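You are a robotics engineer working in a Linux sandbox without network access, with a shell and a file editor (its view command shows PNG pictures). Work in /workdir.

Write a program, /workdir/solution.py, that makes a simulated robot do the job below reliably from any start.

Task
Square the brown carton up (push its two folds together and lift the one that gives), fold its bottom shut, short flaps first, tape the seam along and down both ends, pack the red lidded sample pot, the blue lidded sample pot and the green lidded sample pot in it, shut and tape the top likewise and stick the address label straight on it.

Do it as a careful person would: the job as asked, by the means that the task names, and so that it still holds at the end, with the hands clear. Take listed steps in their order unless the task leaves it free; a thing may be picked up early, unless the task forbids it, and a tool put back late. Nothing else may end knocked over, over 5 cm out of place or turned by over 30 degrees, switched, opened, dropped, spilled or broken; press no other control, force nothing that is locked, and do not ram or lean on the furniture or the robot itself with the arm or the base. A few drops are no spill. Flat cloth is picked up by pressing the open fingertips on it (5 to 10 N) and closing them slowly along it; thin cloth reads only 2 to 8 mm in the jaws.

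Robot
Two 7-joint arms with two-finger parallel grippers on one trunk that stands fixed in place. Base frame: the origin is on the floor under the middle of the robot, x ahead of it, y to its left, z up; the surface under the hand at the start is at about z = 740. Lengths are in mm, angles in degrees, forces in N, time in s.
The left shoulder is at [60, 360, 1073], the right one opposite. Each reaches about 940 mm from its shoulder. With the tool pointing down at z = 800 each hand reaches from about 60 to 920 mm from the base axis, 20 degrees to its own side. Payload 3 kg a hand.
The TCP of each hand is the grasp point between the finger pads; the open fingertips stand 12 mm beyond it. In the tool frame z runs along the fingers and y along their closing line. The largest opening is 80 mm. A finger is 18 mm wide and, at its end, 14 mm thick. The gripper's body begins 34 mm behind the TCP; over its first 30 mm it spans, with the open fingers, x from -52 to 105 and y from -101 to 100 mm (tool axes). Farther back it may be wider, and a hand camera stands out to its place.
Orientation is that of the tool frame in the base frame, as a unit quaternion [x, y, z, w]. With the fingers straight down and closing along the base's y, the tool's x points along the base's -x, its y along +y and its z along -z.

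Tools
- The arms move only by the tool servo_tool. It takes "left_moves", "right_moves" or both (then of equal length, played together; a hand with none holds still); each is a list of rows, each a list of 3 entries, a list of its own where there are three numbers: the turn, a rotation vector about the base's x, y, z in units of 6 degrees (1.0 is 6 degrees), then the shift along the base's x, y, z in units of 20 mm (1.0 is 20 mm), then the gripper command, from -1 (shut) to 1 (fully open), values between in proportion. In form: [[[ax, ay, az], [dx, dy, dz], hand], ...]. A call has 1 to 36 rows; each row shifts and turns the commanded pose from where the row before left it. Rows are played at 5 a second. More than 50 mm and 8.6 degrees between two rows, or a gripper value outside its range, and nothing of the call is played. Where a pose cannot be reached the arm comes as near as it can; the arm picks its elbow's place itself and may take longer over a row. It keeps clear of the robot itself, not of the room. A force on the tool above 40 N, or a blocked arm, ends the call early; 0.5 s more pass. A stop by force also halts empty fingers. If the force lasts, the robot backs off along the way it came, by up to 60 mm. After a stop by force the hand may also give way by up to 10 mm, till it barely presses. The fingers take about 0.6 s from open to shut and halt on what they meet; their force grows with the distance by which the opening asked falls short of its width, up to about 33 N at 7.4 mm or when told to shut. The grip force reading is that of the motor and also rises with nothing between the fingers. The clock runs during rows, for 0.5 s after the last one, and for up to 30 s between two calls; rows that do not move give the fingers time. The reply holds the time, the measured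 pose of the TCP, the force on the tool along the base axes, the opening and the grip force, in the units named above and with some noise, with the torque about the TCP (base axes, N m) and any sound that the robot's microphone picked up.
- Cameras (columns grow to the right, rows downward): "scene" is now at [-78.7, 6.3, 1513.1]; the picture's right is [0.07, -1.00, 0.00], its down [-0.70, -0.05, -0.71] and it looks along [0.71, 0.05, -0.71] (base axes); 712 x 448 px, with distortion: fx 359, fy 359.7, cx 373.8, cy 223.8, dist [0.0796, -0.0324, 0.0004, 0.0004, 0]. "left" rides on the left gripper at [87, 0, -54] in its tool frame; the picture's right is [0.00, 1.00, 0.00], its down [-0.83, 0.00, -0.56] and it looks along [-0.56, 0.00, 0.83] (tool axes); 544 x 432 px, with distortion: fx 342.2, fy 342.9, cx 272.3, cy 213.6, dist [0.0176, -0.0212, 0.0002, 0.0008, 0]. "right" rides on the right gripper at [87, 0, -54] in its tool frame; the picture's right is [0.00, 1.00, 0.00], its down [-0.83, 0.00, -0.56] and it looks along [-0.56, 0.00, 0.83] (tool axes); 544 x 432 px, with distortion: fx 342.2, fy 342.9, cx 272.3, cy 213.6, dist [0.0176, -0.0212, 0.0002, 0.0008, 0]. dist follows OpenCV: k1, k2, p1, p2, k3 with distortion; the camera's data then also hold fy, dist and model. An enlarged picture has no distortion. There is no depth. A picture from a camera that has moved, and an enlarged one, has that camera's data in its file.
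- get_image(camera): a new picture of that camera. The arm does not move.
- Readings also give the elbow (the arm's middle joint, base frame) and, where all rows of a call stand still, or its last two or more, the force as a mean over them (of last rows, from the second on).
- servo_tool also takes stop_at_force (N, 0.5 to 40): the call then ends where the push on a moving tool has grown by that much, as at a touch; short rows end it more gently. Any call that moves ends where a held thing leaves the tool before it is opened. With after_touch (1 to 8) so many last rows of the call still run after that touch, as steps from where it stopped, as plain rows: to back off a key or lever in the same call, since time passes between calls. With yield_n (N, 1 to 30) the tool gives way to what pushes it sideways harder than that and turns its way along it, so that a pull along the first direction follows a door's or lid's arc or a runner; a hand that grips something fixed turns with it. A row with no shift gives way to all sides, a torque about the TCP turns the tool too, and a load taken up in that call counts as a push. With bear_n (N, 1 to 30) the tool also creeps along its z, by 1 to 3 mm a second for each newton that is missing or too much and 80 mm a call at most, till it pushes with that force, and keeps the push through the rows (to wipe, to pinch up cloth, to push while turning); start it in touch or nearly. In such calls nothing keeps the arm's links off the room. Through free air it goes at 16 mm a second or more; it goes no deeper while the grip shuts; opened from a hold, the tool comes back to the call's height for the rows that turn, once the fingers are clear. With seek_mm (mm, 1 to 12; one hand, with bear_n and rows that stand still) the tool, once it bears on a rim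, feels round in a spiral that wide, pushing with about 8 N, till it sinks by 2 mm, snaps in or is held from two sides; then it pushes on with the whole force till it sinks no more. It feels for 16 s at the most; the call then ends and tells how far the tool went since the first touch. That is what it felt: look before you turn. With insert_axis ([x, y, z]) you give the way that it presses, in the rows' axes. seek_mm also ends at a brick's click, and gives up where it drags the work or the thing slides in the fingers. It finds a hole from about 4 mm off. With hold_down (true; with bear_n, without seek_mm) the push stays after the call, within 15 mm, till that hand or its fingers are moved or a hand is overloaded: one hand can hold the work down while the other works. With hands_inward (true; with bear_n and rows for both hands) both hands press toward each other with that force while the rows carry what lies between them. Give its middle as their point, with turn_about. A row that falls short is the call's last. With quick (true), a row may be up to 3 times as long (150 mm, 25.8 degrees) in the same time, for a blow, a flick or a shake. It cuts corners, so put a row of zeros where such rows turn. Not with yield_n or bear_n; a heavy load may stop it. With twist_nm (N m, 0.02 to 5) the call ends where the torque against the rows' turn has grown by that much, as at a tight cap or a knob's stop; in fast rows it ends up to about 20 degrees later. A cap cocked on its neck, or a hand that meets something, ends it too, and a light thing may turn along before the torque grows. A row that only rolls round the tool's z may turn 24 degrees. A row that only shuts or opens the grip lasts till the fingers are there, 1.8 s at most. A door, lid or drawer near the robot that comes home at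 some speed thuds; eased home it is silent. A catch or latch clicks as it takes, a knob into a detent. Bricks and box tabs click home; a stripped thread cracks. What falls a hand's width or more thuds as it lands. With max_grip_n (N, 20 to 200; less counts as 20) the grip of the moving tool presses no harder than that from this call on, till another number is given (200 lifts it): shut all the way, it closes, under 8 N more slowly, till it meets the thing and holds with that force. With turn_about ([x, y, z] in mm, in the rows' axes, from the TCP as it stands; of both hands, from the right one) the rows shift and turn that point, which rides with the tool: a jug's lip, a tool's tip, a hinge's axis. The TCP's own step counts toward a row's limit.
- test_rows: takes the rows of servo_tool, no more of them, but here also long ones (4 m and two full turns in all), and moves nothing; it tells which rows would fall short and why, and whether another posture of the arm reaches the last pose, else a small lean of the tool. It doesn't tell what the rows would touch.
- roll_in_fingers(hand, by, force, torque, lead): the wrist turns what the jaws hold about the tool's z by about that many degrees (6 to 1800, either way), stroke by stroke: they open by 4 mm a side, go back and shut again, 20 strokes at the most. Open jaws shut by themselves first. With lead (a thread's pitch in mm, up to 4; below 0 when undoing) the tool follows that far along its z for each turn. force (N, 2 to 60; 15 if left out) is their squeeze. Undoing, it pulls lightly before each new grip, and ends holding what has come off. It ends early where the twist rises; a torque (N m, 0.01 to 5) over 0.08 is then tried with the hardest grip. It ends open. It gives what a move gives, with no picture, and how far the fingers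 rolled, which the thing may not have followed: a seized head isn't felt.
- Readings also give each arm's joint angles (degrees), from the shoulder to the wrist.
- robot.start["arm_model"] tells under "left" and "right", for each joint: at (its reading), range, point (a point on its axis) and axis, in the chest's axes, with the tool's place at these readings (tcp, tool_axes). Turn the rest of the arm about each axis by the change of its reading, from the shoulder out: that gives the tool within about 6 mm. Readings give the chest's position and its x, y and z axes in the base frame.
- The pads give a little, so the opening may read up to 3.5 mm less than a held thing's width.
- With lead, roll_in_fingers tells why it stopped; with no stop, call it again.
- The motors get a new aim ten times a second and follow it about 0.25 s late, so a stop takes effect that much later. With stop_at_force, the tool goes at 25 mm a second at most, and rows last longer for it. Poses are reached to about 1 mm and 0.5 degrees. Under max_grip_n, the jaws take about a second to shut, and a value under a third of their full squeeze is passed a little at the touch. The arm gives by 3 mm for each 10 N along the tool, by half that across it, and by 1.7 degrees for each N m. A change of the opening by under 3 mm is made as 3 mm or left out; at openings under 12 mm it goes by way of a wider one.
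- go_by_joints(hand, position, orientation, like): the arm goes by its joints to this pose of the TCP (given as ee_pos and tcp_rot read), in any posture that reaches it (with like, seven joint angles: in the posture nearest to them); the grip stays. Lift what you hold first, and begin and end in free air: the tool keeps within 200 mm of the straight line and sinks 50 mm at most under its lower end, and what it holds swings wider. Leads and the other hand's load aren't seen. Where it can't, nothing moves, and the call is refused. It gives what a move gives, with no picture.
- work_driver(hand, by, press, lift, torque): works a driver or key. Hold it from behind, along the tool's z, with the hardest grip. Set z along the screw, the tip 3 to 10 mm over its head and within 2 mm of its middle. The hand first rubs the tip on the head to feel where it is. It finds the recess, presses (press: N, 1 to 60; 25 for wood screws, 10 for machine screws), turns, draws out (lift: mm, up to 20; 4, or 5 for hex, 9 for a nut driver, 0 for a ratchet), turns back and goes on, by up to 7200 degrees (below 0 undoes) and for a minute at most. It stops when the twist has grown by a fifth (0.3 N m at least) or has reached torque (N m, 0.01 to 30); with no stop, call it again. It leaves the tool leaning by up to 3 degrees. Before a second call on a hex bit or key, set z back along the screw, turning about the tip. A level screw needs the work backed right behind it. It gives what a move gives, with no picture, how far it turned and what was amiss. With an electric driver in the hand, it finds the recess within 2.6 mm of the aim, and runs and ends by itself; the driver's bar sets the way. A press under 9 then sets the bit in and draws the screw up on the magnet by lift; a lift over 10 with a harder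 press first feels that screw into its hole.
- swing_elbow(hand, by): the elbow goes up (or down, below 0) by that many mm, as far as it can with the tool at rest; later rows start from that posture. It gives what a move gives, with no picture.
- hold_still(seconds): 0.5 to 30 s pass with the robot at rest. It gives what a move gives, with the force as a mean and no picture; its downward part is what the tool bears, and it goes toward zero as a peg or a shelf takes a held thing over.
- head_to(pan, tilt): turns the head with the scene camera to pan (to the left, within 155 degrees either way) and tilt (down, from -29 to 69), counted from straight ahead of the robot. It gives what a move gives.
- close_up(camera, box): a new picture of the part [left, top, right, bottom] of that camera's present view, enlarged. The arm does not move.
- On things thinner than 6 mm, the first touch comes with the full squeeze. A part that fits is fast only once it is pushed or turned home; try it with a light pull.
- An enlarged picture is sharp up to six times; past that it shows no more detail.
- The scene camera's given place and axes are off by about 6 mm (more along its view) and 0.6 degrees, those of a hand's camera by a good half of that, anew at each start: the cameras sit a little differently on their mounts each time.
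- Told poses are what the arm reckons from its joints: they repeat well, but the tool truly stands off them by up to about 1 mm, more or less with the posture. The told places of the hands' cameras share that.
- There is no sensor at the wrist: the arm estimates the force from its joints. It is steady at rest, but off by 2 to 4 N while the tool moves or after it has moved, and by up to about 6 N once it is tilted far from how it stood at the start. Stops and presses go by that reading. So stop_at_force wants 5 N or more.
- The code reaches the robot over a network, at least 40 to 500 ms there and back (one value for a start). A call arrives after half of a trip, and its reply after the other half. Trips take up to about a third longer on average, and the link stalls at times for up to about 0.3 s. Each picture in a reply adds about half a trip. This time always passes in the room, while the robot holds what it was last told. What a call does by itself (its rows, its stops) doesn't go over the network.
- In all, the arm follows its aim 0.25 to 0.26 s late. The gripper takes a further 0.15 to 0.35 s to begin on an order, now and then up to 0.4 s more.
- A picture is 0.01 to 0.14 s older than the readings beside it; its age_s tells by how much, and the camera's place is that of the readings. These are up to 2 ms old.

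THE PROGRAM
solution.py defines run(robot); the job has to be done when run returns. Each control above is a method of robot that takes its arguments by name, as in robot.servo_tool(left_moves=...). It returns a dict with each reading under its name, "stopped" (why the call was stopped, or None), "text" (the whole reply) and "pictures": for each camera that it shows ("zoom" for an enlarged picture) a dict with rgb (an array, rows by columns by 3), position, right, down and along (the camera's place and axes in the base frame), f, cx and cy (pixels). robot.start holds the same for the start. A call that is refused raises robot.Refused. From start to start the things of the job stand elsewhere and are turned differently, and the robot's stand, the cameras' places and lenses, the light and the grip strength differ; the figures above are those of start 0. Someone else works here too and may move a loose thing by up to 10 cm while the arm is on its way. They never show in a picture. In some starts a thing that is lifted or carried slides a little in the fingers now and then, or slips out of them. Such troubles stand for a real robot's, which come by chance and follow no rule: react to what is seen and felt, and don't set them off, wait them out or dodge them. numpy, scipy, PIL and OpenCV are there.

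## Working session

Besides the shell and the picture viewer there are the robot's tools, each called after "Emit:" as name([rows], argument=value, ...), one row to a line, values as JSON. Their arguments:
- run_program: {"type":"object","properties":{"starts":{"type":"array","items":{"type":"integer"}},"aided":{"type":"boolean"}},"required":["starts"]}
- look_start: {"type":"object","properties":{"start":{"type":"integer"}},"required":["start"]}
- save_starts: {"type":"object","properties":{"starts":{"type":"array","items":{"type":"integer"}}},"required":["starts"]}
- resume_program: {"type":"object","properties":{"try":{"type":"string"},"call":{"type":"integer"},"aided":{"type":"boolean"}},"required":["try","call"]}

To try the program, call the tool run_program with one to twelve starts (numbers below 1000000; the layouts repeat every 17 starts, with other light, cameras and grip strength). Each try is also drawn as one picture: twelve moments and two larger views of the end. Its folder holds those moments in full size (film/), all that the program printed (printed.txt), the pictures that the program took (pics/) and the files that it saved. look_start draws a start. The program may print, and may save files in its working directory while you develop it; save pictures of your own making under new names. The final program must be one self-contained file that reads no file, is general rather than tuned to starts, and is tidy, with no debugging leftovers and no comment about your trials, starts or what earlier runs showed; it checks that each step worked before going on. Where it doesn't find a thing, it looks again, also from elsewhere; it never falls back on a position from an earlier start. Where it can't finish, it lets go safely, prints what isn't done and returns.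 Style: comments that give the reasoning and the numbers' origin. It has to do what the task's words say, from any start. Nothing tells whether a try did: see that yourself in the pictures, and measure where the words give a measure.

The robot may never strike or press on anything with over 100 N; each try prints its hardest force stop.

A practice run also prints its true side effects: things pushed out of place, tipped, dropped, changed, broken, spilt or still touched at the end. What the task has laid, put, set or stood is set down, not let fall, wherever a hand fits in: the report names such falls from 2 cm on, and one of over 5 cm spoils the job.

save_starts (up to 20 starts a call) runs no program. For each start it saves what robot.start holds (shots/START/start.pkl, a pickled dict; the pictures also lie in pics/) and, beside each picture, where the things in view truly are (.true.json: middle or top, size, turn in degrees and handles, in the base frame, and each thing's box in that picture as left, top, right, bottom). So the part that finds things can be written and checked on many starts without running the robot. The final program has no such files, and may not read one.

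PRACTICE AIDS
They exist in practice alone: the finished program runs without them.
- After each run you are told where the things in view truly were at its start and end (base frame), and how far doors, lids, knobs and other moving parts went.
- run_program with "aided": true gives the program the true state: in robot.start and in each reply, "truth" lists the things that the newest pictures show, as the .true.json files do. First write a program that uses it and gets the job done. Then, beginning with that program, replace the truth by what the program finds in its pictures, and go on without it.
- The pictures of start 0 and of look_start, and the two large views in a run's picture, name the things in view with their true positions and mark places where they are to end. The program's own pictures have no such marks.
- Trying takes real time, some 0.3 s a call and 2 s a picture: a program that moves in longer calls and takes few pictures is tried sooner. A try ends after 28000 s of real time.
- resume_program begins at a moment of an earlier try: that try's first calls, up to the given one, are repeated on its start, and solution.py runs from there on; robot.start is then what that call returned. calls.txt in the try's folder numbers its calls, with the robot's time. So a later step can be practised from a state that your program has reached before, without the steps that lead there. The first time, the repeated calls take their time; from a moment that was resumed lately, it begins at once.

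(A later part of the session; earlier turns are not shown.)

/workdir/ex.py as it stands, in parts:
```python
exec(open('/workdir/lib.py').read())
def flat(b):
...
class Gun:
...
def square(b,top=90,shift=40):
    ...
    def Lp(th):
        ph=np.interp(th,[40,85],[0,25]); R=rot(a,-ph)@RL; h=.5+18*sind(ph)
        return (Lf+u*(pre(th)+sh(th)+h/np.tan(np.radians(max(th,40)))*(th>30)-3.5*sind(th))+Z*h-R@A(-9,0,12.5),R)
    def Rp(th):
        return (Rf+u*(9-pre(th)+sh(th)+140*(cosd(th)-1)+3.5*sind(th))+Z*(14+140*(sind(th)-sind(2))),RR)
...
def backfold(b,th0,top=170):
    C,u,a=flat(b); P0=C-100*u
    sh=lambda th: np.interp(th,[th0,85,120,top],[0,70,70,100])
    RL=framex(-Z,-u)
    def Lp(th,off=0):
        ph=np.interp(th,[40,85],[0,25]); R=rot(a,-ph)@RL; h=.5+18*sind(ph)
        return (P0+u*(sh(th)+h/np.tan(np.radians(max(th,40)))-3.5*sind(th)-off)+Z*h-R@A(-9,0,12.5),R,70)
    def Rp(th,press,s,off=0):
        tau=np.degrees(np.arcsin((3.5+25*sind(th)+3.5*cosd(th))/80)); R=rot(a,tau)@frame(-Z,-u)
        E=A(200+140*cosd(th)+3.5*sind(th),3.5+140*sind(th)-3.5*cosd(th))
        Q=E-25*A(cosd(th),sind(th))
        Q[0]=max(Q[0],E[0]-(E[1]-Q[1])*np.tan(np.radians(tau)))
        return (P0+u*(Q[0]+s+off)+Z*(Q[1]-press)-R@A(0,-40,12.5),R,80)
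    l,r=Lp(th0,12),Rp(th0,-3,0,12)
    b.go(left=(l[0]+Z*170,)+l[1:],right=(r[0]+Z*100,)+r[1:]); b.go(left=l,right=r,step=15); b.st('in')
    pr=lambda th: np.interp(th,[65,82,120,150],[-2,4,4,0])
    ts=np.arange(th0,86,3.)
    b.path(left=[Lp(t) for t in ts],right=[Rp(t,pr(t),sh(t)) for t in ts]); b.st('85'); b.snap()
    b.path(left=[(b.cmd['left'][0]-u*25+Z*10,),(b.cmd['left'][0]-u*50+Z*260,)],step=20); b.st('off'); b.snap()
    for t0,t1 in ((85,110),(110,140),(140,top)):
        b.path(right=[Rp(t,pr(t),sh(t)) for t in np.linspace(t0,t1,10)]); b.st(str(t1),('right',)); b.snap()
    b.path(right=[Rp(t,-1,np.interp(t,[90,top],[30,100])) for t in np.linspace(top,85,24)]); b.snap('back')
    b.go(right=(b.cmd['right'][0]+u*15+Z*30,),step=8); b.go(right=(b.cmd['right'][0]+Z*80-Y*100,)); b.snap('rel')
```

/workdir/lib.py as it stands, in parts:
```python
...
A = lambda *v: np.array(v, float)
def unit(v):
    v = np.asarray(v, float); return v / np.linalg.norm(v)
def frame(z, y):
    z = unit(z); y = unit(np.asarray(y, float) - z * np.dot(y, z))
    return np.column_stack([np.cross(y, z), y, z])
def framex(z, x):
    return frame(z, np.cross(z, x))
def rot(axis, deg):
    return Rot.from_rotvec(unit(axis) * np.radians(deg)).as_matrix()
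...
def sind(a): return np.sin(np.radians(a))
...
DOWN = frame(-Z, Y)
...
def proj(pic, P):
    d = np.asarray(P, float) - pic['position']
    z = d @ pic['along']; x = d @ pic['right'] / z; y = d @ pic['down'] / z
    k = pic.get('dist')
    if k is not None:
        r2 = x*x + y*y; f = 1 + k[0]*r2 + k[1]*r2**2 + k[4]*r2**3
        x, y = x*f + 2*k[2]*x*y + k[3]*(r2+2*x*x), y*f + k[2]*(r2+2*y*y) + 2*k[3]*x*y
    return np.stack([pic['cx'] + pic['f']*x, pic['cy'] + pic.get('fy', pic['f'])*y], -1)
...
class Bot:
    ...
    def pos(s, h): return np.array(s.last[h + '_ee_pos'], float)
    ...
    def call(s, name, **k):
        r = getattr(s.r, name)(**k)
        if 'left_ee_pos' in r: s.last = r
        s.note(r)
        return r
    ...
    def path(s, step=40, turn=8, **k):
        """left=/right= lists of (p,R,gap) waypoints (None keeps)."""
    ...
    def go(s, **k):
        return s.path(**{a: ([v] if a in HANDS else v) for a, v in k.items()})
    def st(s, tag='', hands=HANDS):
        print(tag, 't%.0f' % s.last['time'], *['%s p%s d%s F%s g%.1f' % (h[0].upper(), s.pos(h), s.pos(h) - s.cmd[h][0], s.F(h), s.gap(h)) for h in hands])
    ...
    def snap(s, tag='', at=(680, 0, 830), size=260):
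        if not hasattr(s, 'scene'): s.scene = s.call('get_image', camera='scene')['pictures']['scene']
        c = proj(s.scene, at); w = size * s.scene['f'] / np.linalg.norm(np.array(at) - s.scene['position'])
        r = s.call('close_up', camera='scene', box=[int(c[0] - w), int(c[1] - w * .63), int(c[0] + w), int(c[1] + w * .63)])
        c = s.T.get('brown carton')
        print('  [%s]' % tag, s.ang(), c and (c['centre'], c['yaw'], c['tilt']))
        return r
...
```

Emit:
resume_program(try="015_start2", call=19, aided=true)

```text
start 2: the program ran to its end; ended at 62 s after 19 calls; force stops 0; side effects: none; picture: runs/021_start2/film.png
truly, at the start (base frame, mm): brown carton middle [674.0, 77.0, 742.0], turned -83.0 degrees; red lidded sample pot middle [582.0, -216.0, 770.0], turned -93.0 degrees; brown carton inside top [624.0, 71.0, 813.0], turned -83.0 degrees; blue lidded sample pot middle [662.0, -220.0, 770.0], turned -93.0 degrees; green lidded sample pot middle [741.0, -224.0, 770.0], turned -93.0 degrees; address label middle [712.0, 337.0, 823.0], turned -101.0 degrees; red tape gun middle [694.0, -347.0, 777.0], turned -3.0 degrees; sample board middle [703.0, -308.0, 744.0], turned -93.0 degrees; brown carton left bottom flap middle [583.0, 97.0, 748.0], turned to 0.0 degrees (shut 90.0, open 0.0); label feeder middle [745.0, 331.0, 785.0], turned -101.0 degrees; brown carton left wall middle [670.0, 107.0, 748.0], turned to 2.0 degrees (shut 90.0, open 0.0); brown carton front bottom flap middle [583.0, 66.0, 742.0], turned to 0.0 degrees (shut 90.0, open 0.0); brown carton right bottom flap middle [607.0, -102.0, 744.0], turned to -0.0 degrees (shut 90.0, open 0.0); brown carton back bottom flap middle [600.0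, -73.0, 751.0], turned to 0.0 degrees (shut 90.0, open 0.0); label board middle [729.0, 334.0, 744.0], turned -101.0 degrees; brown carton right wall middle [694.0, -92.0, 744.0], turned to 2.0 degrees (shut 90.0, open 0.0)
truly, at the end (base frame, mm): brown carton middle [619.0, 80.0, 742.0], turned -91.0 degrees; red lidded sample pot middle [582.0, -216.0, 770.0], turned -93.0 degrees; brown carton inside top [570.0, 81.0, 813.0], turned -91.0 degrees; blue lidded sample pot middle [662.0, -220.0, 770.0], turned -93.0 degrees; green lidded sample pot middle [741.0, -224.0, 770.0], turned -93.0 degrees; address label middle [712.0, 337.0, 823.0], turned -101.0 degrees; brown carton back wall middle [616.0, -55.0, 781.0], turned to 165.2 degrees (shut 90.0, open 0.0); brown carton right wall middle [616.0, -88.0, 760.0], turned to 14.8 degrees (shut 90.0, open 0.0); brown carton left wall middle [620.0, 113.0, 763.0], turned to 14.8 degrees (shut 90.0, open 0.0); brown carton back top flap middle [708.0, -57.0, 781.0], turned to -0.0 degrees (shut 90.0, open 0.0); brown carton back bottom flap middle [525.0, -53.0, 781.0], turned to -0.0 degrees (shut 90.0, open 0.0); brown carton right top flap middle [703.0, -90.0, 760.0], turned to -0.0 degrees (shut 90.0, open 0.0); brown carton left bottom flap middle [532.0, 115.0, 763.0], turned to 0.0 degrees (shut 90.0, open 0.0); brown carton right bottom flap middle [528.0, -86.0, 760.0], turned to -0.0 degrees (shut 90.0, open 0.0); brown carton left top flap middle [707.0, 111.0, 763.0], turned to 0.0 degrees (shut 90.0, open 0.0); red tape gun middle [693.0, -347.0, 777.0], turned -3.0 degrees
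truly, parts that move: brown carton left bottom flap turns from 90 (shut) to 0 (open) degrees: 0 at the start, 0 to 0 on the way, 0 at the end; brown carton left wall turns from 90 (shut) to 0 (open) degrees: 2 at the start, 2 to 77.6 on the way, 14.8 at the end; brown carton front bottom flap turns from 90 (shut) to 0 (open) degrees: 0 at the start, 0 to 0.1 on the way, 0.1 at the end; brown carton right bottom flap turns from 90 (shut) to 0 (open) degrees: -0 at the start, -0 to -0 on the way, -0 at the end; brown carton back bottom flap turns from 90 (shut) to 0 (open) degrees: 0 at the start, 0 to 0 on the way, -0 at the end; brown carton right wall turns from 90 (shut) to 0 (open) degrees: 2 at the start, 2 to 77.5 on the way, 14.8 at the end; brown carton left top flap turns from 90 (shut) to 0 (open) degrees: 0 at the start, 0 to 0 on the way, 0 at the end; brown carton back wall turns from 90 (shut) to 0 (open) degrees: 143.7 at the start, 102.5 to 171.9 on the way, 165.2 at the end
  [] bbf=-0 bw=143.7 fbf=0.1 ftf=0.1 lbf=0 ltf=0 lw=36.3 rbf=-0 ([616.0, 50.0, 742.0], -89.0, 0)
in t38 L p[612.8 172.  753.5] d[-1.1 -0.4  0.5] F[-0.9  1.6 -0.1] g70.1 R p[ 618.6 -139.   834.4] d[-0.7 -1.   0.6] F[-1.9 -0.9 -0.6] g79.7
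85 t42 L p[616.6 102.  755.8] d[1.4 4.6 0.2] F[-1.6 13.5 -0.9] g70.1 R p[ 620.4 -106.1  883.3] d[ 1.8 -4.9  3.8] F[ -1.  -10.9   1.1] g80.0
  [] bbf=-0 btf=-0 bw=102.5 fbf=0.1 ftf=0.1 lbf=0 ltf=0 lw=77.6 rbf=-0 rw=77.5 ([619.0, -14.0, 743.0], -89.0, 1)
off t46 L p[ 614.3  147.5 1014.8] d[ 0.   0.1 -0.8] F[-0.7  1.6  0. ] g70.1 R p[ 618.7 -101.5  879.9] d[ 0.1 -0.3  0.4] F[-1.1  2.2 -0.7] g79.7
  [] bbf=-0 btf=-0 bw=143.8 fbf=0.1 ftf=0.1 lbf=0 ltf=0 lw=36.2 rbf=-0 ([616.0, 58.0, 742.0], -89.0, 0)
110 t48 R p[617.9 -49.8 873.8] d[0.2 0.3 0.3] F[-2.2  0.5 -0.8] g79.7
  [] bbf=-0 btf=-0 bw=143.8 fbf=0.1 ftf=0.1 lbf=0 ltf=0 lw=36.2 rbf=-0 rw=36.2 ([616.0, 58.0, 742.0], -89.0, 0)
140 t51 R p[616.7  -9.8 839.4] d[-0.3 -0.1 -0. ] F[-0.8  0.3 -0.5] g79.7
  [] bbf=-0 btf=-0 bw=150.6 fbf=0.1 ftf=0.1 lbf=0 ltf=0 lw=29.4 rbf=-0 ([616.0, 62.0, 742.0], -89.0, 0)
170 t54 R p[616.5   1.4 782.2] d[-0.3 -0.5  0.6] F[-0.4 -0.3  0.9] g80.0
  [] bbf=-0 btf=-0 bw=171.9 fbf=0.1 ftf=0.1 lbf=0 ltf=0 lw=8.1 rbf=-0 ([619.0, 80.0, 742.0], -91.0, 0)
  [back] bbf=-0 btf=-0 bw=165.2 fbf=0.1 ftf=0.1 lbf=0 ltf=0 lw=14.8 rbf=-0 ([619.0, 80.0, 742.0], -91.0, 0)
  [rel] bbf=-0 btf=-0 bw=165.2 fbf=0.1 lbf=0 ltf=0 lw=14.8 rbf=-0 ([619.0, 80.0, 742.0], -91.0, 0)
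```

```bash
cd /workdir; ./lm 2 640 zoom '2,3p'
```

```text
(no output)
```

View /workdir/v/m.png

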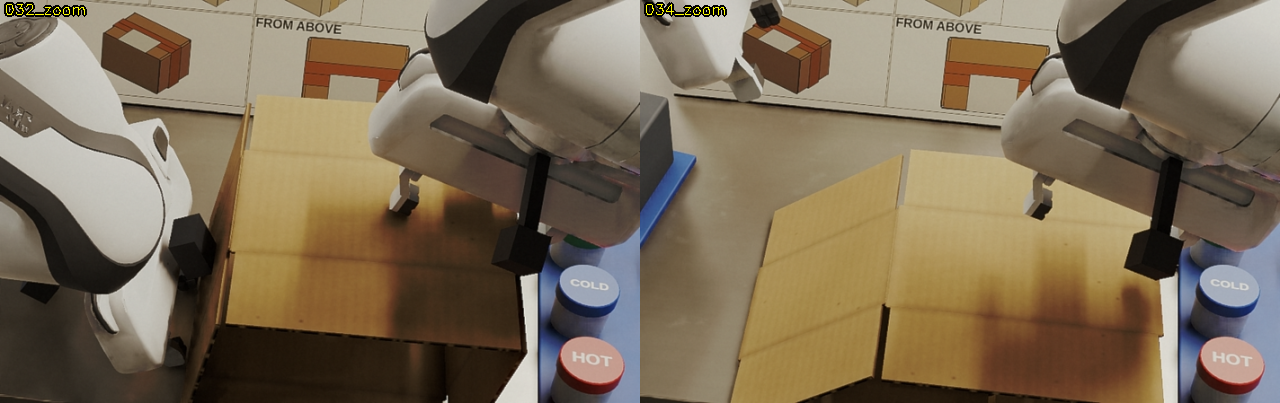

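```bash
cd /workdir; cat > solution.py <<'E'
exec(open('/workdir/ex.py').read())
import pickle
def run(robot):
    b = Bot(robot); out=[]
    b.go(left=([500,420,1050],DOWN))
    sc=b.call('get_image',camera='scene')['pictures']['scene']
    P=A(520,-20,990); v=unit(P+A(60,0,60)-sc['position']); z=np.cross(Y,v); z=z*-np.sign(z[2])
    for R,g in ((framex(z,-Y),80),(frame(z,Y),80),(frame(z,Y),0)):
        b.go(right=(P,R,g)); b.call('hold_still',seconds=1)
        c=proj(sc,P-z*70); w=170*sc['f']/np.linalg.norm(P-sc['position'])
        pic=b.call('close_up',camera='scene',box=[int(c[0]-w),int(c[1]-w*.8),int(c[0]+w),int(c[1]+w*.8)])['pictures']['zoom']
        out.append((pic,b.pos('right'),b.R('right')))
    pickle.dump(out,open('hand.pkl','wb'))
E
```

```text
(no output)
```

Emit:
run_program(starts=[2])

```text
start 2: the program ran to its end; ended at 14 s after 11 calls; force stops 0; side effects: none; picture: runs/022_start2/film.png
truly, at the start (base frame, mm): brown carton middle [674.0, 77.0, 742.0], turned -83.0 degrees; red lidded sample pot middle [582.0, -216.0, 770.0], turned -93.0 degrees; brown carton inside top [624.0, 71.0, 813.0], turned -83.0 degrees; blue lidded sample pot middle [662.0, -220.0, 770.0], turned -93.0 degrees; green lidded sample pot middle [741.0, -224.0, 770.0], turned -93.0 degrees; address label middle [712.0, 337.0, 823.0], turned -101.0 degrees; red tape gun middle [694.0, -347.0, 777.0], turned -3.0 degrees; sample board middle [703.0, -308.0, 744.0], turned -93.0 degrees; brown carton left bottom flap middle [583.0, 97.0, 748.0], turned to 0.0 degrees (shut 90.0, open 0.0); label feeder middle [745.0, 331.0, 785.0], turned -101.0 degrees; brown carton left wall middle [670.0, 107.0, 748.0], turned to 2.0 degrees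 (shut 90.0, open 0.0); brown carton front bottom flap middle [583.0, 66.0, 742.0], turned to 0.0 degrees (shut 90.0, open 0.0); brown carton right bottom flap middle [607.0, -102.0, 744.0], turned to -0.0 degrees (shut 90.0, open 0.0); brown carton back bottom flap middle [600.0, -73.0, 751.0], turned to 0.0 degrees (shut 90.0, open 0.0); label board middle [729.0, 334.0, 744.0], turned -101.0 degrees; brown carton right wall middle [694.0, -92.0, 744.0], turned to 2.0 degrees (shut 90.0, open 0.0)
truly, at the end (base frame, mm): brown carton middle [674.0, 77.0, 742.0], turned -83.0 degrees; red lidded sample pot middle [582.0, -216.0, 770.0], turned -93.0 degrees; brown carton inside top [624.0, 71.0, 813.0], turned -83.0 degrees; blue lidded sample pot middle [662.0, -220.0, 770.0], turned -93.0 degrees; green lidded sample pot middle [741.0, -224.0, 770.0], turned -93.0 degrees; address label middle [712.0, 337.0, 823.0], turned -101.0 degrees; brown carton back bottom flap middle [600.0, -73.0, 751.0], turned to 0.0 degrees (shut 90.0, open 0.0); brown carton front bottom flap middle [583.0, 66.0, 742.0], turned to 0.0 degrees (shut 90.0, open 0.0); brown carton right bottom flap middle [607.0, -102.0, 744.0], turned to -0.0 degrees (shut 90.0, open 0.0); brown carton left bottom flap middle [583.0, 97.0, 748.0], turned to 0.0 degrees (shut 90.0, open 0.0); brown carton back wall middle [690.0, -62.0, 751.0], turned to 178.0 degrees (shut 90.0, open 0.0); brown carton left wall middle [670.0, 107.0, 748.0], turned to 2.0 degrees (shut 90.0, open 0.0); brown carton back top flap middle [781.0, -51.0, 751.0], turned to 0.0 degrees (shut 90.0, open 0.0); brown carton front top flap middle [764.0, 88.0, 742.0], turned to 0.0 degrees (shut 90.0, open 0.0); brown carton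 left top flap middle [757.0, 118.0, 748.0], turned to 0.0 degrees (shut 90.0, open 0.0); label feeder middle [745.0, 331.0, 785.0], turned -101.0 degrees
truly, parts that move: brown carton left bottom flap turns from 90 (shut) to 0 (open) degrees: 0 at the start, 0 to 0 on the way, 0 at the end; brown carton left wall turns from 90 (shut) to 0 (open) degrees: 2 at the start, 2 to 2 on the way, 2 at the end; brown carton front bottom flap turns from 90 (shut) to 0 (open) degrees: 0 at the start, 0 to 0 on the way, 0 at the end; brown carton right bottom flap turns from 90 (shut) to 0 (open) degrees: -0 at the start, -0 to -0 on the way, -0 at the end; brown carton back bottom flap turns from 90 (shut) to 0 (open) degrees: 0 at the start, 0 to 0 on the way, 0 at the end; brown carton right wall turns from 90 (shut) to 0 (open) degrees: 2 at the start, 2 to 2 on the way, 2 at the end; brown carton back wall turns from 90 (shut) to 0 (open) degrees: 178 at the start, 178 to 178 on the way, 178 at the end; brown carton right top flap turns from 90 (shut) to 0 (open) degrees: -0 at the start, -0 to -0 on the way, -0 at the end
```

```bash
cd /workdir; cat > /tmp/h.py <<'E'
exec(open('/workdir/lib.py').read())
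import pickle,glob
o=pickle.load(open(sorted(glob.glob('/workdir/runs/*/hand.pkl'))[-1],'rb')); ims=[]
for k,(pic,p,R) in enumerate(o):
    s=np.arange(-130,130,.5); zs=np.arange(-200,25,.5); e=R[:,0] if k==0 else R[:,1]
    uv=proj(pic,p+s[None,:,None]*e+zs[:,None,None]*R[:,2]).astype(np.float32)
    im=cv2.remap(pic['rgb'],uv[...,0],uv[...,1],1)[...,::-1].copy()
    for x in range(-120,121,20): cv2.line(im,(int((x+130)*2),0),(int((x+130)*2),449),(0,255,0) if x%100==0 else (90,160,90),1); cv2.putText(im,str(x),(int((x+130)*2)-14,12),0,.35,(0,0,255))
    for z in range(-200,21,20): cv2.line(im,(0,int((z+200)*2)),(519,int((z+200)*2)),(0,255,0) if z%100==0 else (90,160,90),1); cv2.putText(im,str(z),(0,int((z+200)*2)),0,.35,(0,0,255))
    ims.append(im)
cv2.imwrite('/workdir/v/m.png',np.hstack(ims))
E
python3 /tmp/h.py
```

```text
(no output)
```

View /workdir/v/m.png

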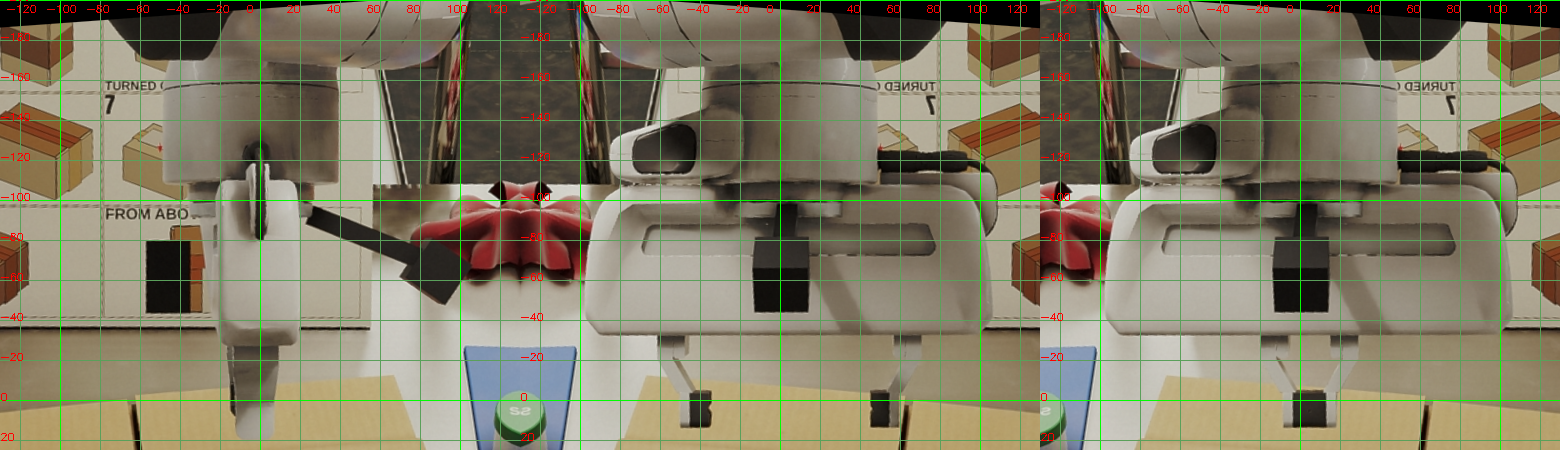

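```bash
cd /workdir; python3 - <<'E'
s=open('ex.py').read()
s=s.replace("ph=np.interp(th,[40,85],[0,25]); R=rot(a,-ph)@RL; h=.5+18*sind(ph)\n        return (P0+u*(sh(th)+h/np.tan(np.radians(max(th,40)))-3.5*sind(th)-off)",
"ph=np.interp(th,[40,72],[0,26]); R=rot(a,-ph)@RL; h=.5+18*sind(ph); off+=1.4*max(0,th-77)\n        return (P0+u*(sh(th)+h/np.tan(np.radians(max(th,40)))-3.5*sind(th)-off)")
s=s.replace("sh=lambda th: np.interp(th,[th0,85,120,top],[0,70,70,100])","sh=lambda th: np.interp(th,[th0,66,120,top],[0,70,70,100])")
s=s.replace("pr=lambda th: np.interp(th,[65,82,120,150],[-2,4,4,0])","pr=lambda th: np.interp(th,[64,76,100,130],[-2,8,7,0])")
s=s.replace("ts=np.arange(th0,86,3.)","ts=np.arange(th0,91,3.)")
s=s.replace("Q[0]=max(Q[0],E[0]-(E[1]-Q[1])*np.tan(np.radians(tau)))","Q[0]=max(Q[0],E[0]-(E[1]-Q[1])*np.tan(np.radians(tau)))-3")
s=s.replace("((85,110),(110,140),(140,top))","((90,110),(110,140),(140,top))")
open('ex.py','w').write(s)
E
cat > solution.py <<'E'
exec(open('/workdir/ex.py').read())
def run(robot):
    b = Bot(robot); b.snap()
    backfold(b,36)
E
```

```text
(no output)
```

Emit:
resume_program(try="015_start2", call=19, aided=true)

```text
start 2: the program ran to its end; ended at 63 s after 19 calls; force stops 0; side effects: none; picture: runs/023_start2/film.png
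truly, at the start (base frame, mm): brown carton middle [674.0, 77.0, 742.0], turned -83.0 degrees; red lidded sample pot middle [582.0, -216.0, 770.0], turned -93.0 degrees; brown carton inside top [624.0, 71.0, 813.0], turned -83.0 degrees; blue lidded sample pot middle [662.0, -220.0, 770.0], turned -93.0 degrees; green lidded sample pot middle [741.0, -224.0, 770.0], turned -93.0 degrees; address label middle [712.0, 337.0, 823.0], turned -101.0 degrees; red tape gun middle [694.0, -347.0, 777.0], turned -3.0 degrees; sample board middle [703.0, -308.0, 744.0], turned -93.0 degrees; brown carton left bottom flap middle [583.0, 97.0, 748.0], turned to 0.0 degrees (shut 90.0, open 0.0); label feeder middle [745.0, 331.0, 785.0], turned -101.0 degrees; brown carton left wall middle [670.0, 107.0, 748.0], turned to 2.0 degrees (shut 90.0, open 0.0); brown carton front bottom flap middle [583.0, 66.0, 742.0], turned to 0.0 degrees (shut 90.0, open 0.0); brown carton right bottom flap middle [607.0, -102.0, 744.0], turned to -0.0 degrees (shut 90.0, open 0.0); brown carton back bottom flap middle [600.0, -73.0, 751.0], turned to 0.0 degrees (shut 90.0, open 0.0); label board middle [729.0, 334.0, 744.0], turned -101.0 degrees; brown carton right wall middle [694.0, -92.0, 744.0], turned to 2.0 degrees (shut 90.0, open 0.0)
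truly, at the end (base frame, mm): brown carton middle [619.0, 93.0, 742.0], turned -91.0 degrees; red lidded sample pot middle [582.0, -216.0, 770.0], turned -93.0 degrees; brown carton inside top [569.0, 94.0, 813.0], turned -91.0 degrees; blue lidded sample pot middle [662.0, -220.0, 770.0], turned -93.0 degrees; green lidded sample pot middle [741.0, -224.0, 770.0], turned -93.0 degrees; address label middle [712.0, 337.0, 823.0], turned -101.0 degrees; brown carton back wall middle [617.0, -41.0, 783.0], turned to 164.7 degrees (shut 90.0, open 0.0); brown carton left wall middle [619.0, 126.0, 764.0], turned to 15.3 degrees (shut 90.0, open 0.0); brown carton right wall middle [616.0, -75.0, 760.0], turned to 15.3 degrees (shut 90.0, open 0.0); brown carton back top flap middle [708.0, -43.0, 783.0], turned to -0.0 degrees (shut 90.0, open 0.0); brown carton left bottom flap middle [532.0, 128.0, 764.0], turned to 0.0 degrees (shut 90.0, open 0.0); brown carton back bottom flap middle [525.0, -40.0, 783.0], turned to -0.0 degrees (shut 90.0, open 0.0); brown carton right top flap middle [703.0, -76.0, 760.0], turned to -0.0 degrees (shut 90.0, open 0.0); brown carton left top flap middle [707.0, 125.0, 764.0], turned to 0.0 degrees (shut 90.0, open 0.0); brown carton right bottom flap middle [529.0, -73.0, 760.0], turned to -0.0 degrees (shut 90.0, open 0.0); brown carton front bottom flap middle [528.0, 95.0, 742.0], turned to 0.1 degrees (shut 90.0, open 0.0)
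truly, parts that move: brown carton left bottom flap turns from 90 (shut) to 0 (open) degrees: 0 at the start, 0 to 0 on the way, 0 at the end; brown carton left wall turns from 90 (shut) to 0 (open) degrees: 2 at the start, 2 to 79.9 on the way, 15.3 at the end; brown carton front bottom flap turns from 90 (shut) to 0 (open) degrees: 0 at the start, 0 to 0.1 on the way, 0.1 at the end; brown carton right bottom flap turns from 90 (shut) to 0 (open) degrees: -0 at the start, -0 to -0 on the way, -0 at the end; brown carton back bottom flap turns from 90 (shut) to 0 (open) degrees: 0 at the start, 0 to 0 on the way, -0 at the end; brown carton right wall turns from 90 (shut) to 0 (open) degrees: 2 at the start, 2 to 79.9 on the way, 15.3 at the end; brown carton left top flap turns from 90 (shut) to 0 (open) degrees: 0 at the start, 0 to 0 on the way, 0 at the end; brown carton back wall turns from 90 (shut) to 0 (open) degrees: 143.7 at the start, 100.1 to 171.2 on the way, 164.7 at the end
  [] bbf=-0 bw=143.7 fbf=0.1 ftf=0.1 lbf=0 ltf=0 lw=36.3 rbf=-0 ([616.0, 50.0, 742.0], -89.0, 0)
in t38 L p[612.9 172.2 753.2] d[-1.  -0.2  0.2] F[ 0.3  1.5 -0.2] g70.1 R p[ 618.5 -135.1  834.8] d[-0.7 -0.1  1. ] F[-2.1 -0.7 -0.5] g79.7
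85 t42 L p[614.8 115.4 756.3] d[-0.1  0.1  0.6] F[-1.5  5.   0. ] g70.1 R p[618.6 -91.5 882.2] d[ 0.2 -3.9  5.2] F[ 0.1 -7.   6.5] g80.0
  [] bbf=-0 btf=-0 bw=100.1 fbf=0.1 ftf=0.1 lbf=0 ltf=0 lw=79.9 rbf=-0 rw=79.9 ([618.0, -1.0, 742.0], -89.0, 0)
off t46 L p[ 613.6  165.1 1015.3] d[-0.4 -0.2 -0.4] F[-1.   1.7  1.5] g70.1 R p[617.4 -88.  877.4] d[-1.  -0.4  0.4] F[-1.1  1.6 -0.9] g79.7
  [] bbf=-0 btf=-0 bw=143.8 fbf=0.1 ftf=0.1 lbf=0 ltf=0 lw=36.2 rbf=-0 rw=36.2 ([616.0, 71.0, 742.0], -89.0, 0)
110 t49 R p[616.6 -47.9 873.7] d[-1.1 -0.8  0.9] F[-2.   0.3 -1. ] g79.7
  [] bbf=-0 btf=-0 bw=143.8 fbf=0.1 ftf=0.1 lbf=0 ltf=0 lw=36.2 rbf=-0 rw=36.2 ([616.0, 71.0, 742.0], -89.0, 0)
140 t51 R p[615.9  -7.7 841.4] d[-1.1 -1.   0.6] F[-1.   0.3 -1. ] g79.7
  [] bbf=-0 btf=-0 bw=149.5 fbf=0.1 ftf=0.1 lbf=0 ltf=0 lw=30.5 rbf=-0 ([616.0, 75.0, 742.0], -89.0, 0)
170 t54 R p[615.5   3.5 782.7] d[-1.3 -1.4  1.1] F[-0.8  0.7  1.2] g79.7
  [] bbf=-0 btf=-0 bw=171.2 fbf=0.1 ftf=0.1 lbf=0 ltf=0 lw=8.8 rbf=-0 ([619.0, 93.0, 744.0], -91.0, 1)
  [back] bbf=-0 btf=-0 bw=164.7 fbf=0.1 ftf=0.1 lbf=0 ltf=0 lw=15.3 rbf=-0 ([619.0, 93.0, 742.0], -91.0, 0)
  [rel] bbf=-0 btf=-0 bw=164.7 fbf=0.1 lbf=0 ltf=0 lw=15.3 rbf=-0 ([619.0, 93.0, 742.0], -91.0, 0)
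```

```bash
cd /workdir; python3 - <<'E'
s=open('ex.py').read()
s=s.replace("ph=np.interp(th,[40,72],[0,26]); R=rot(a,-ph)@RL; h=.5+18*sind(ph); off+=1.4*max(0,th-77)","ph=np.interp(th,[40,72],[0,30]); R=rot(a,-ph)@RL; h=.5+18*sind(ph); off+=1.4*max(0,th-83)-2*(off==0)")
s=s.replace("pr=lambda th: np.interp(th,[64,76,100,130],[-2,8,7,0])","pr=lambda th: np.interp(th,[70,84,100,125],[-2,13,11,0])")
s=s.replace("ts=np.arange(th0,91,3.)","ts=np.r_[np.arange(th0,70,3.),np.arange(70,97,2.)]")
s=s.replace("np.tan(np.radians(tau)))-3","np.tan(np.radians(tau)))-4")
s=s.replace("((90,110),(110,140),(140,top))","((96,110),(110,140),(140,top))")
open('ex.py','w').write(s)
E
```

```text
(no output)
```

Emit:
resume_program(try="015_start2", call=19, aided=true)

```text
start 2: the program ran to its end; ended at 61 s after 19 calls; force stops 1, the hardest at 40 N; side effects: none; picture: runs/024_start2/film.png
truly, at the start (base frame, mm): brown carton middle [674.0, 77.0, 742.0], turned -83.0 degrees; red lidded sample pot middle [582.0, -216.0, 770.0], turned -93.0 degrees; brown carton inside top [624.0, 71.0, 813.0], turned -83.0 degrees; blue lidded sample pot middle [662.0, -220.0, 770.0], turned -93.0 degrees; green lidded sample pot middle [741.0, -224.0, 770.0], turned -93.0 degrees; address label middle [712.0, 337.0, 823.0], turned -101.0 degrees; red tape gun middle [694.0, -347.0, 777.0], turned -3.0 degrees; sample board middle [703.0, -308.0, 744.0], turned -93.0 degrees; brown carton left bottom flap middle [583.0, 97.0, 748.0], turned to 0.0 degrees (shut 90.0, open 0.0); label feeder middle [745.0, 331.0, 785.0], turned -101.0 degrees; brown carton left wall middle [670.0, 107.0, 748.0], turned to 2.0 degrees (shut 90.0, open 0.0); brown carton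 front bottom flap middle [583.0, 66.0, 742.0], turned to 0.0 degrees (shut 90.0, open 0.0); brown carton right bottom flap middle [607.0, -102.0, 744.0], turned to -0.0 degrees (shut 90.0, open 0.0); brown carton back bottom flap middle [600.0, -73.0, 751.0], turned to 0.0 degrees (shut 90.0, open 0.0); label board middle [729.0, 334.0, 744.0], turned -101.0 degrees; brown carton right wall middle [694.0, -92.0, 744.0], turned to 2.0 degrees (shut 90.0, open 0.0)
truly, at the end (base frame, mm): brown carton middle [617.0, 88.0, 742.0], turned -90.0 degrees; red lidded sample pot middle [582.0, -216.0, 770.0], turned -93.0 degrees; brown carton inside top [567.0, 88.0, 813.0], turned -90.0 degrees; blue lidded sample pot middle [662.0, -220.0, 770.0], turned -93.0 degrees; green lidded sample pot middle [741.0, -224.0, 770.0], turned -93.0 degrees; address label middle [712.0, 337.0, 823.0], turned -101.0 degrees; brown carton back wall middle [617.0, -48.0, 781.0], turned to 165.2 degrees (shut 90.0, open 0.0); brown carton right wall middle [617.0, -81.0, 760.0], turned to 14.8 degrees (shut 90.0, open 0.0); brown carton left wall middle [617.0, 120.0, 763.0], turned to 14.8 degrees (shut 90.0, open 0.0); brown carton back top flap middle [709.0, -47.0, 781.0], turned to -0.0 degrees (shut 90.0, open 0.0); brown carton back bottom flap middle [526.0, -48.0, 781.0], turned to -0.0 degrees (shut 90.0, open 0.0); brown carton left bottom flap middle [530.0, 120.0, 763.0], turned to 0.0 degrees (shut 90.0, open 0.0); brown carton right top flap middle [705.0, -80.0, 760.0], turned to -0.0 degrees (shut 90.0, open 0.0); brown carton right bottom flap middle [530.0, -81.0, 760.0], turned to -0.0 degrees (shut 90.0, open 0.0); brown carton left top flap middle [704.0, 121.0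, 763.0], turned to 0.0 degrees (shut 90.0, open 0.0); brown carton front bottom flap middle [526.0, 87.0, 742.0], turned to 0.3 degrees (shut 90.0, open 0.0)
truly, parts that move: brown carton left bottom flap turns from 90 (shut) to 0 (open) degrees: 0 at the start, 0 to 0 on the way, 0 at the end; brown carton left wall turns from 90 (shut) to 0 (open) degrees: 2 at the start, 2 to 62 on the way, 14.8 at the end; brown carton front bottom flap turns from 90 (shut) to 0 (open) degrees: 0 at the start, 0 to 0.3 on the way, 0.3 at the end; brown carton right bottom flap turns from 90 (shut) to 0 (open) degrees: -0 at the start, -0 to -0 on the way, -0 at the end; brown carton back bottom flap turns from 90 (shut) to 0 (open) degrees: 0 at the start, 0 to 0 on the way, -0 at the end; brown carton right wall turns from 90 (shut) to 0 (open) degrees: 2 at the start, 2 to 61.9 on the way, 14.8 at the end; brown carton left top flap turns from 90 (shut) to 0 (open) degrees: 0 at the start, 0 to 0 on the way, 0 at the end; brown carton back wall turns from 90 (shut) to 0 (open) degrees: 143.7 at the start, 118 to 171.8 on the way, 165.2 at the end
  [] bbf=-0 bw=143.7 fbf=0.1 ftf=0.1 lbf=0 ltf=0 lw=36.3 rbf=-0 ([616.0, 50.0, 742.0], -89.0, 0)
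in t38 L p[613.4 172.  753.3] d[-0.5 -0.4  0.3] F[-0.6  1.6  0. ] g70.1 R p[ 618.1 -134.4  834.4] d[-1.1 -0.4  0.6] F[-2.1 -0.8 -0.5] g79.7
   STOP in row 11 (left hand): the force on the tool passed its limit at 40
85 t41 L p[613.9 106.8 754.7] d[0. 0. 0.] F[-0.7  1.3  1.2] g70.1 R p[ 618.6 -134.6  870. ] d[0. 0. 0.] F[-1.4 -0.7  0.2] g80.0
  [] bbf=-0 btf=-0 bw=118.1 fbf=0.3 ftf=0.1 lbf=0 ltf=0 lw=61.9 rbf=-0 rw=61.9 ([618.0, -7.0, 743.0], -89.0, 1)
off t44 L p[ 613.   157.3 1014. ] d[-0.   0.5 -0.7] F[-1.2  0.8 -1. ] g70.1 R p[ 618.5 -134.4  869.9] d[-0.1  0.2 -0.1] F[-1.4 -0.3 -1. ] g80.0
  [] bbf=-0 btf=-0 bw=134.5 fbf=0.3 ftf=0.1 lbf=0 lw=45.5 rbf=-0 rw=45.5 ([616.0, 30.0, 742.0], -89.0, 0)
110 t47 R p[617.2 -46.1 870.8] d[-0.5  0.  -0.1] F[-0.6 -0.1 -2.2] g79.7
  [] bbf=-0 btf=-0 bw=143.7 fbf=0.3 ftf=0.1 lbf=0 ltf=0 lw=36.3 rbf=-0 rw=36.3 ([616.0, 64.0, 742.0], -89.0, 0)
140 t50 R p[616.4  -5.1 841.3] d[-0.6  0.6  0.5] F[-1.9  1.1 -1.8] g79.7
  [] bbf=-0 btf=-0 bw=150 fbf=0.3 ftf=0.1 lbf=0 ltf=0 lw=30 rbf=-0 ([616.0, 68.0, 742.0], -89.0, 0)
170 t52 R p[616.6   6.  782.4] d[-0.2  0.1  0.8] F[-1.   0.3 -0.1] g79.7
  [] bbf=-0 btf=-0 bw=171.8 fbf=0.3 ftf=0.1 lbf=0 ltf=0 lw=8.2 rbf=-0 ([617.0, 88.0, 742.0], -90.0, 0)
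  [back] bbf=-0 btf=-0 bw=165.2 fbf=0.3 ftf=0.1 lbf=0 ltf=0 lw=14.8 rbf=-0 ([617.0, 88.0, 742.0], -90.0, 0)
  [rel] bbf=-0 btf=-0 bw=165.2 fbf=0.3 ftf=0.1 lbf=0 ltf=0 lw=14.8 rbf=-0 ([617.0, 88.0, 742.0], -90.0, 0)
```

```bash
cd /workdir; ./lm 2 700 zoom '1,2p'; sed -n 20,27p runs/024_start2/calls.txt
```

```text
20 33.3 s get_image
21 33.4 s close_up
22 35.0 s servo_tool
23 38.0 s servo_tool
24 40.6 s servo_tool
25 40.6 s close_up
26 44.2 s servo_tool
27 44.3 s close_up
```

View /workdir/v/m.png

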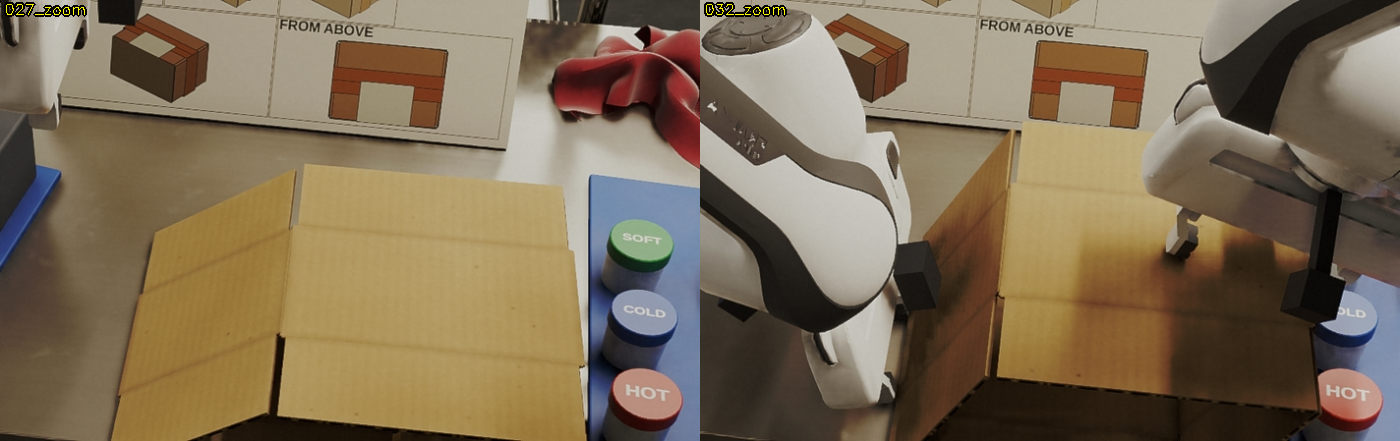

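```bash
cd /workdir; python3 - <<'E'
s=open('ex.py').read()
s=s.replace("R=rot(a,-ph)@RL; h=.5+18*sind(ph); off+=1.4*max(0,th-83)-2*(off==0)","R=rot(a,-ph)@RL; h=4+18*sind(ph); off+=1.4*max(0,th-83)")
s=s.replace("(P0+u*(sh(th)+h/np.tan(np.radians(max(th,40)))-3.5*sind(th)-off)","(P0+u*(sh(th)+(h-3.5)/np.tan(np.radians(th))-3.5/sind(th)+1.5-off)")
s=s.replace("pr=lambda th: np.interp(th,[70,84,100,125],[-2,13,11,0])","pr=lambda th: np.interp(th,[72,84,100,125],[-4,13,11,0])")
s=s.replace("    b.path(left=[Lp(t) for t in ts],right=[Rp(t,pr(t),sh(t)) for t in ts]); b.st('85'); b.snap()","    for tt in (ts[:6],ts[6:12],ts[12:16],ts[16:20],ts[20:]):\n        b.path(left=[Lp(t) for t in tt],right=[Rp(t,pr(t),sh(t)) for t in tt]); b.st(str(tt[-1])); b.snap()")
open('ex.py','w').write(s)
E
```

```text
(no output)
```

Emit:
resume_program(try="015_start2", call=19, aided=true)

```text
start 2: the program ran to its end; ended at 61 s after 27 calls; force stops 2, the hardest at 56 N; side effects: none; picture: runs/025_start2/film.png
truly, at the start (base frame, mm): brown carton middle [674.0, 77.0, 742.0], turned -83.0 degrees; red lidded sample pot middle [582.0, -216.0, 770.0], turned -93.0 degrees; brown carton inside top [624.0, 71.0, 813.0], turned -83.0 degrees; blue lidded sample pot middle [662.0, -220.0, 770.0], turned -93.0 degrees; green lidded sample pot middle [741.0, -224.0, 770.0], turned -93.0 degrees; address label middle [712.0, 337.0, 823.0], turned -101.0 degrees; red tape gun middle [694.0, -347.0, 777.0], turned -3.0 degrees; sample board middle [703.0, -308.0, 744.0], turned -93.0 degrees; brown carton left bottom flap middle [583.0, 97.0, 748.0], turned to 0.0 degrees (shut 90.0, open 0.0); label feeder middle [745.0, 331.0, 785.0], turned -101.0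 degrees; brown carton left wall middle [670.0, 107.0, 748.0], turned to 2.0 degrees (shut 90.0, open 0.0); brown carton front bottom flap middle [583.0, 66.0, 742.0], turned to 0.0 degrees (shut 90.0, open 0.0); brown carton right bottom flap middle [607.0, -102.0, 744.0], turned to -0.0 degrees (shut 90.0, open 0.0); brown carton back bottom flap middle [600.0, -73.0, 751.0], turned to 0.0 degrees (shut 90.0, open 0.0); label board middle [729.0, 334.0, 744.0], turned -101.0 degrees; brown carton right wall middle [694.0, -92.0, 744.0], turned to 2.0 degrees (shut 90.0, open 0.0)
truly, at the end (base frame, mm): brown carton middle [622.0, 3.0, 742.0], turned -89.0 degrees; red lidded sample pot middle [582.0, -216.0, 770.0], turned -93.0 degrees; blue lidded sample pot middle [662.0, -220.0, 770.0], turned -93.0 degrees; green lidded sample pot middle [741.0, -224.0, 770.0], turned -93.0 degrees; address label middle [712.0, 337.0, 823.0], turned -101.0 degrees; brown carton back wall middle [622.0, -4.0, 885.0], turned to 93.3 degrees (shut 90.0, open 0.0); brown carton right wall middle [624.0, -102.0, 813.0], turned to 86.7 degrees (shut 90.0, open 0.0); brown carton back bottom flap middle [531.0, -6.0, 885.0], turned to -0.0 degrees (shut 90.0, open 0.0); brown carton back top flap middle [713.0, -2.0, 885.0], turned to -0.0 degrees (shut 90.0, open 0.0); brown carton right bottom flap middle [537.0, -104.0, 813.0], turned to -0.0 degrees (shut 90.0, open 0.0); brown carton right top flap middle [712.0, -100.0, 813.0], turned to -0.0 degrees (shut 90.0, open 0.0); brown carton left wall middle [620.0, 101.0, 814.0], turned to 86.7 degrees (shut 90.0, open 0.0); brown carton left bottom flap middle [532.0, 99.0, 814.0], turned to 0.0 degrees (shut 90.0, open 0.0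); brown carton left top flap middle [707.0, 103.0, 814.0], turned to 0.0 degrees (shut 90.0, open 0.0); brown carton front bottom flap middle [531.0, 1.0, 742.0], turned to 0.2 degrees (shut 90.0, open 0.0); brown carton front top flap middle [713.0, 6.0, 742.0], turned to 0.2 degrees (shut 90.0, open 0.0)
truly, parts that move: brown carton left bottom flap turns from 90 (shut) to 0 (open) degrees: 0 at the start, 0 to 0 on the way, 0 at the end; brown carton left wall turns from 90 (shut) to 0 (open) degrees: 2 at the start, 2 to 135 on the way, 86.7 at the end; brown carton front bottom flap turns from 90 (shut) to 0 (open) degrees: 0 at the start, 0 to 0.2 on the way, 0.2 at the end; brown carton right bottom flap turns from 90 (shut) to 0 (open) degrees: -0 at the start, -0 to -0 on the way, -0 at the end; brown carton back bottom flap turns from 90 (shut) to 0 (open) degrees: 0 at the start, 0 to 0 on the way, -0 at the end; brown carton right wall turns from 90 (shut) to 0 (open) degrees: 2 at the start, 2 to 135 on the way, 86.7 at the end; brown carton left top flap turns from 90 (shut) to 0 (open) degrees: 0 at the start, 0 to 0 on the way, 0 at the end; brown carton back wall turns from 90 (shut) to 0 (open) degrees: 143.7 at the start, 45 to 143.7 on the way, 93.3 at the end
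34.8  834.9] d[-0.9 -0.8  1.1] F[-1.8 -0.5 -0.5] g79.7
51.0 t40 L p[614.  125.3 758.6] d[-0.7 -0.8  0.7] F[-1.1  0.5  0.3] g70.1 R p[ 617.6 -132.2  859.5] d[-1.6 -0.9  0.4] F[-0.3  0.7 -3. ] g80.0
  [] bbf=-0 btf=-0 bw=127.5 fbf=0.1 ftf=0.1 lbf=0 ltf=0 lw=52.5 rbf=-0 rw=52.5 ([616.0, 13.0, 743.0], -89.0, 0)
69.0 t42 L p[614.9  93.3 759.3] d[-0.4  0.7  0.1] F[-1.3  4.1  0.9] g70.1 R p[ 618.5 -128.9  879.9] d[-0.6 -1.3  0.5] F[-1.9 -2.9 -1.8] g80.0
  [] bbf=-0 btf=-0 bw=111.4 fbf=0.1 ftf=0.1 lbf=0 ltf=0 lw=68.6 rbf=-0 rw=68.6 ([617.0, -21.0, 745.0], -89.0, 2)
76.0 t43 L p[614.5  94.6 760.1] d[-0.7  0.8  0.8] F[-3.8  6.   0.3] g70.1 R p[ 618.7 -116.8  881.5] d[-0.2 -2.5  3. ] F[-2.  -4.1  3.4] g80.0
  [] bbf=-0 btf=-0 bw=104.4 fbf=0.1 ftf=0.1 lbf=0 ltf=0 lw=75.6 rbf=-0 rw=75.6 ([617.0, -20.0, 743.0], -89.0, 1)
84.0 t45 L p[614.6  96.5 759.7] d[-0.6  0.   0.4] F[-2.7  4.8  0.4] g70.1 R p[ 619.5 -103.7  881.9] d[ 0.9 -5.1 11.4] F[-5.6 -9.9 17.4] g80.3
  [] bbf=-0 btf=-0 bw=96.9 fbf=0.1 ftf=0.1 lbf=0 ltf=0 lw=83.1 rbf=-0 rw=83.1 ([618.0, -20.0, 742.0], -89.0, 0)
96.0 t47 L p[614.4 116.4 759.6] d[-0.5  1.1  0.3] F[-3.5  6.6 -1. ] g70.1 R p[619.9 -76.8 882.8] d[ 1.7 -2.5 10.4] F[-0.8 -6.  14.6] g80.0
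  [] bbf=-0 btf=-0 bw=85.7 fbf=0.1 ftf=0.1 lbf=0 ltf=0 lw=94.3 rbf=-0 rw=94.3 ([618.0, -15.0, 742.0], -89.0, 0)
off t50 L p[ 613.   163.8 1019.3] d[-1.  -1.4 -0. ] F[-3.   2.4 -0.5] g70.1 R p[619.8 -75.  882.5] d[ 1.6 -0.7 10.1] F[ 1.3 -1.4 15.1] g80.0
  [] bbf=-0 btf=-0 bw=84.7 fbf=0.1 ftf=0.1 lbf=0 ltf=0 lw=95.3 rbf=-0 rw=95.3 ([618.0, -15.0, 742.0], -89.0, 0)
110 t53 R p[618.  -45.5 877. ] d[0.3 0.6 6.1] F[1.5 1.1 7.1] g80.0
  [] bbf=-0 btf=-0 bw=70.1 fbf=0.1 ftf=0.1 lbf=0 lw=109.9 rbf=-0 rtf=-0 rw=109.9 ([618.0, -15.0, 742.0], -89.0, 0)
140 t56 R p[616.1  -6.  848.4] d[-0.9 -0.3  7.6] F[-4.5 -3.4 11.2] g79.7
  [] bbf=-0 btf=-0 bw=45 fbf=0.1 ftf=0.1 lbf=0 lw=135 rbf=-0 rtf=-0 rw=135 ([618.0, -22.0, 742.0], -88.0, 0)
   STOP in row 6 (right hand): the force on the tool passed its limit at 56
170 t57 R p[619.5   3.1 848.7] d[0. 0. 0.] F[-0.8  1.1  1.1] g79.7
  [] bbf=-0 btf=-0 bw=45.1 fbf=0.2 ftf=0.2 lbf=0 lw=134.9 rbf=-0 rtf=-0 rw=134.9 ([620.0, -12.0, 742.0], -88.0, 0)
   STOP in row 2 (right hand): the force on the tool passed its limit at 42
  [back] bbf=-0 btf=-0 bw=45 fbf=0.2 ftf=0.2 ltf=0 lw=135 rbf=-0 rtf=-0 rw=135 ([623.0, -12.0, 742.0], -88.0, 0)
  [rel] bbf=-0 btf=-0 bw=93.2 fbf=0.2 lbf=0 ltf=0 lw=86.8 rbf=-0 rtf=-0 rw=86.8 ([622.0, 3.0, 742.0], -89.0, 0)
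```

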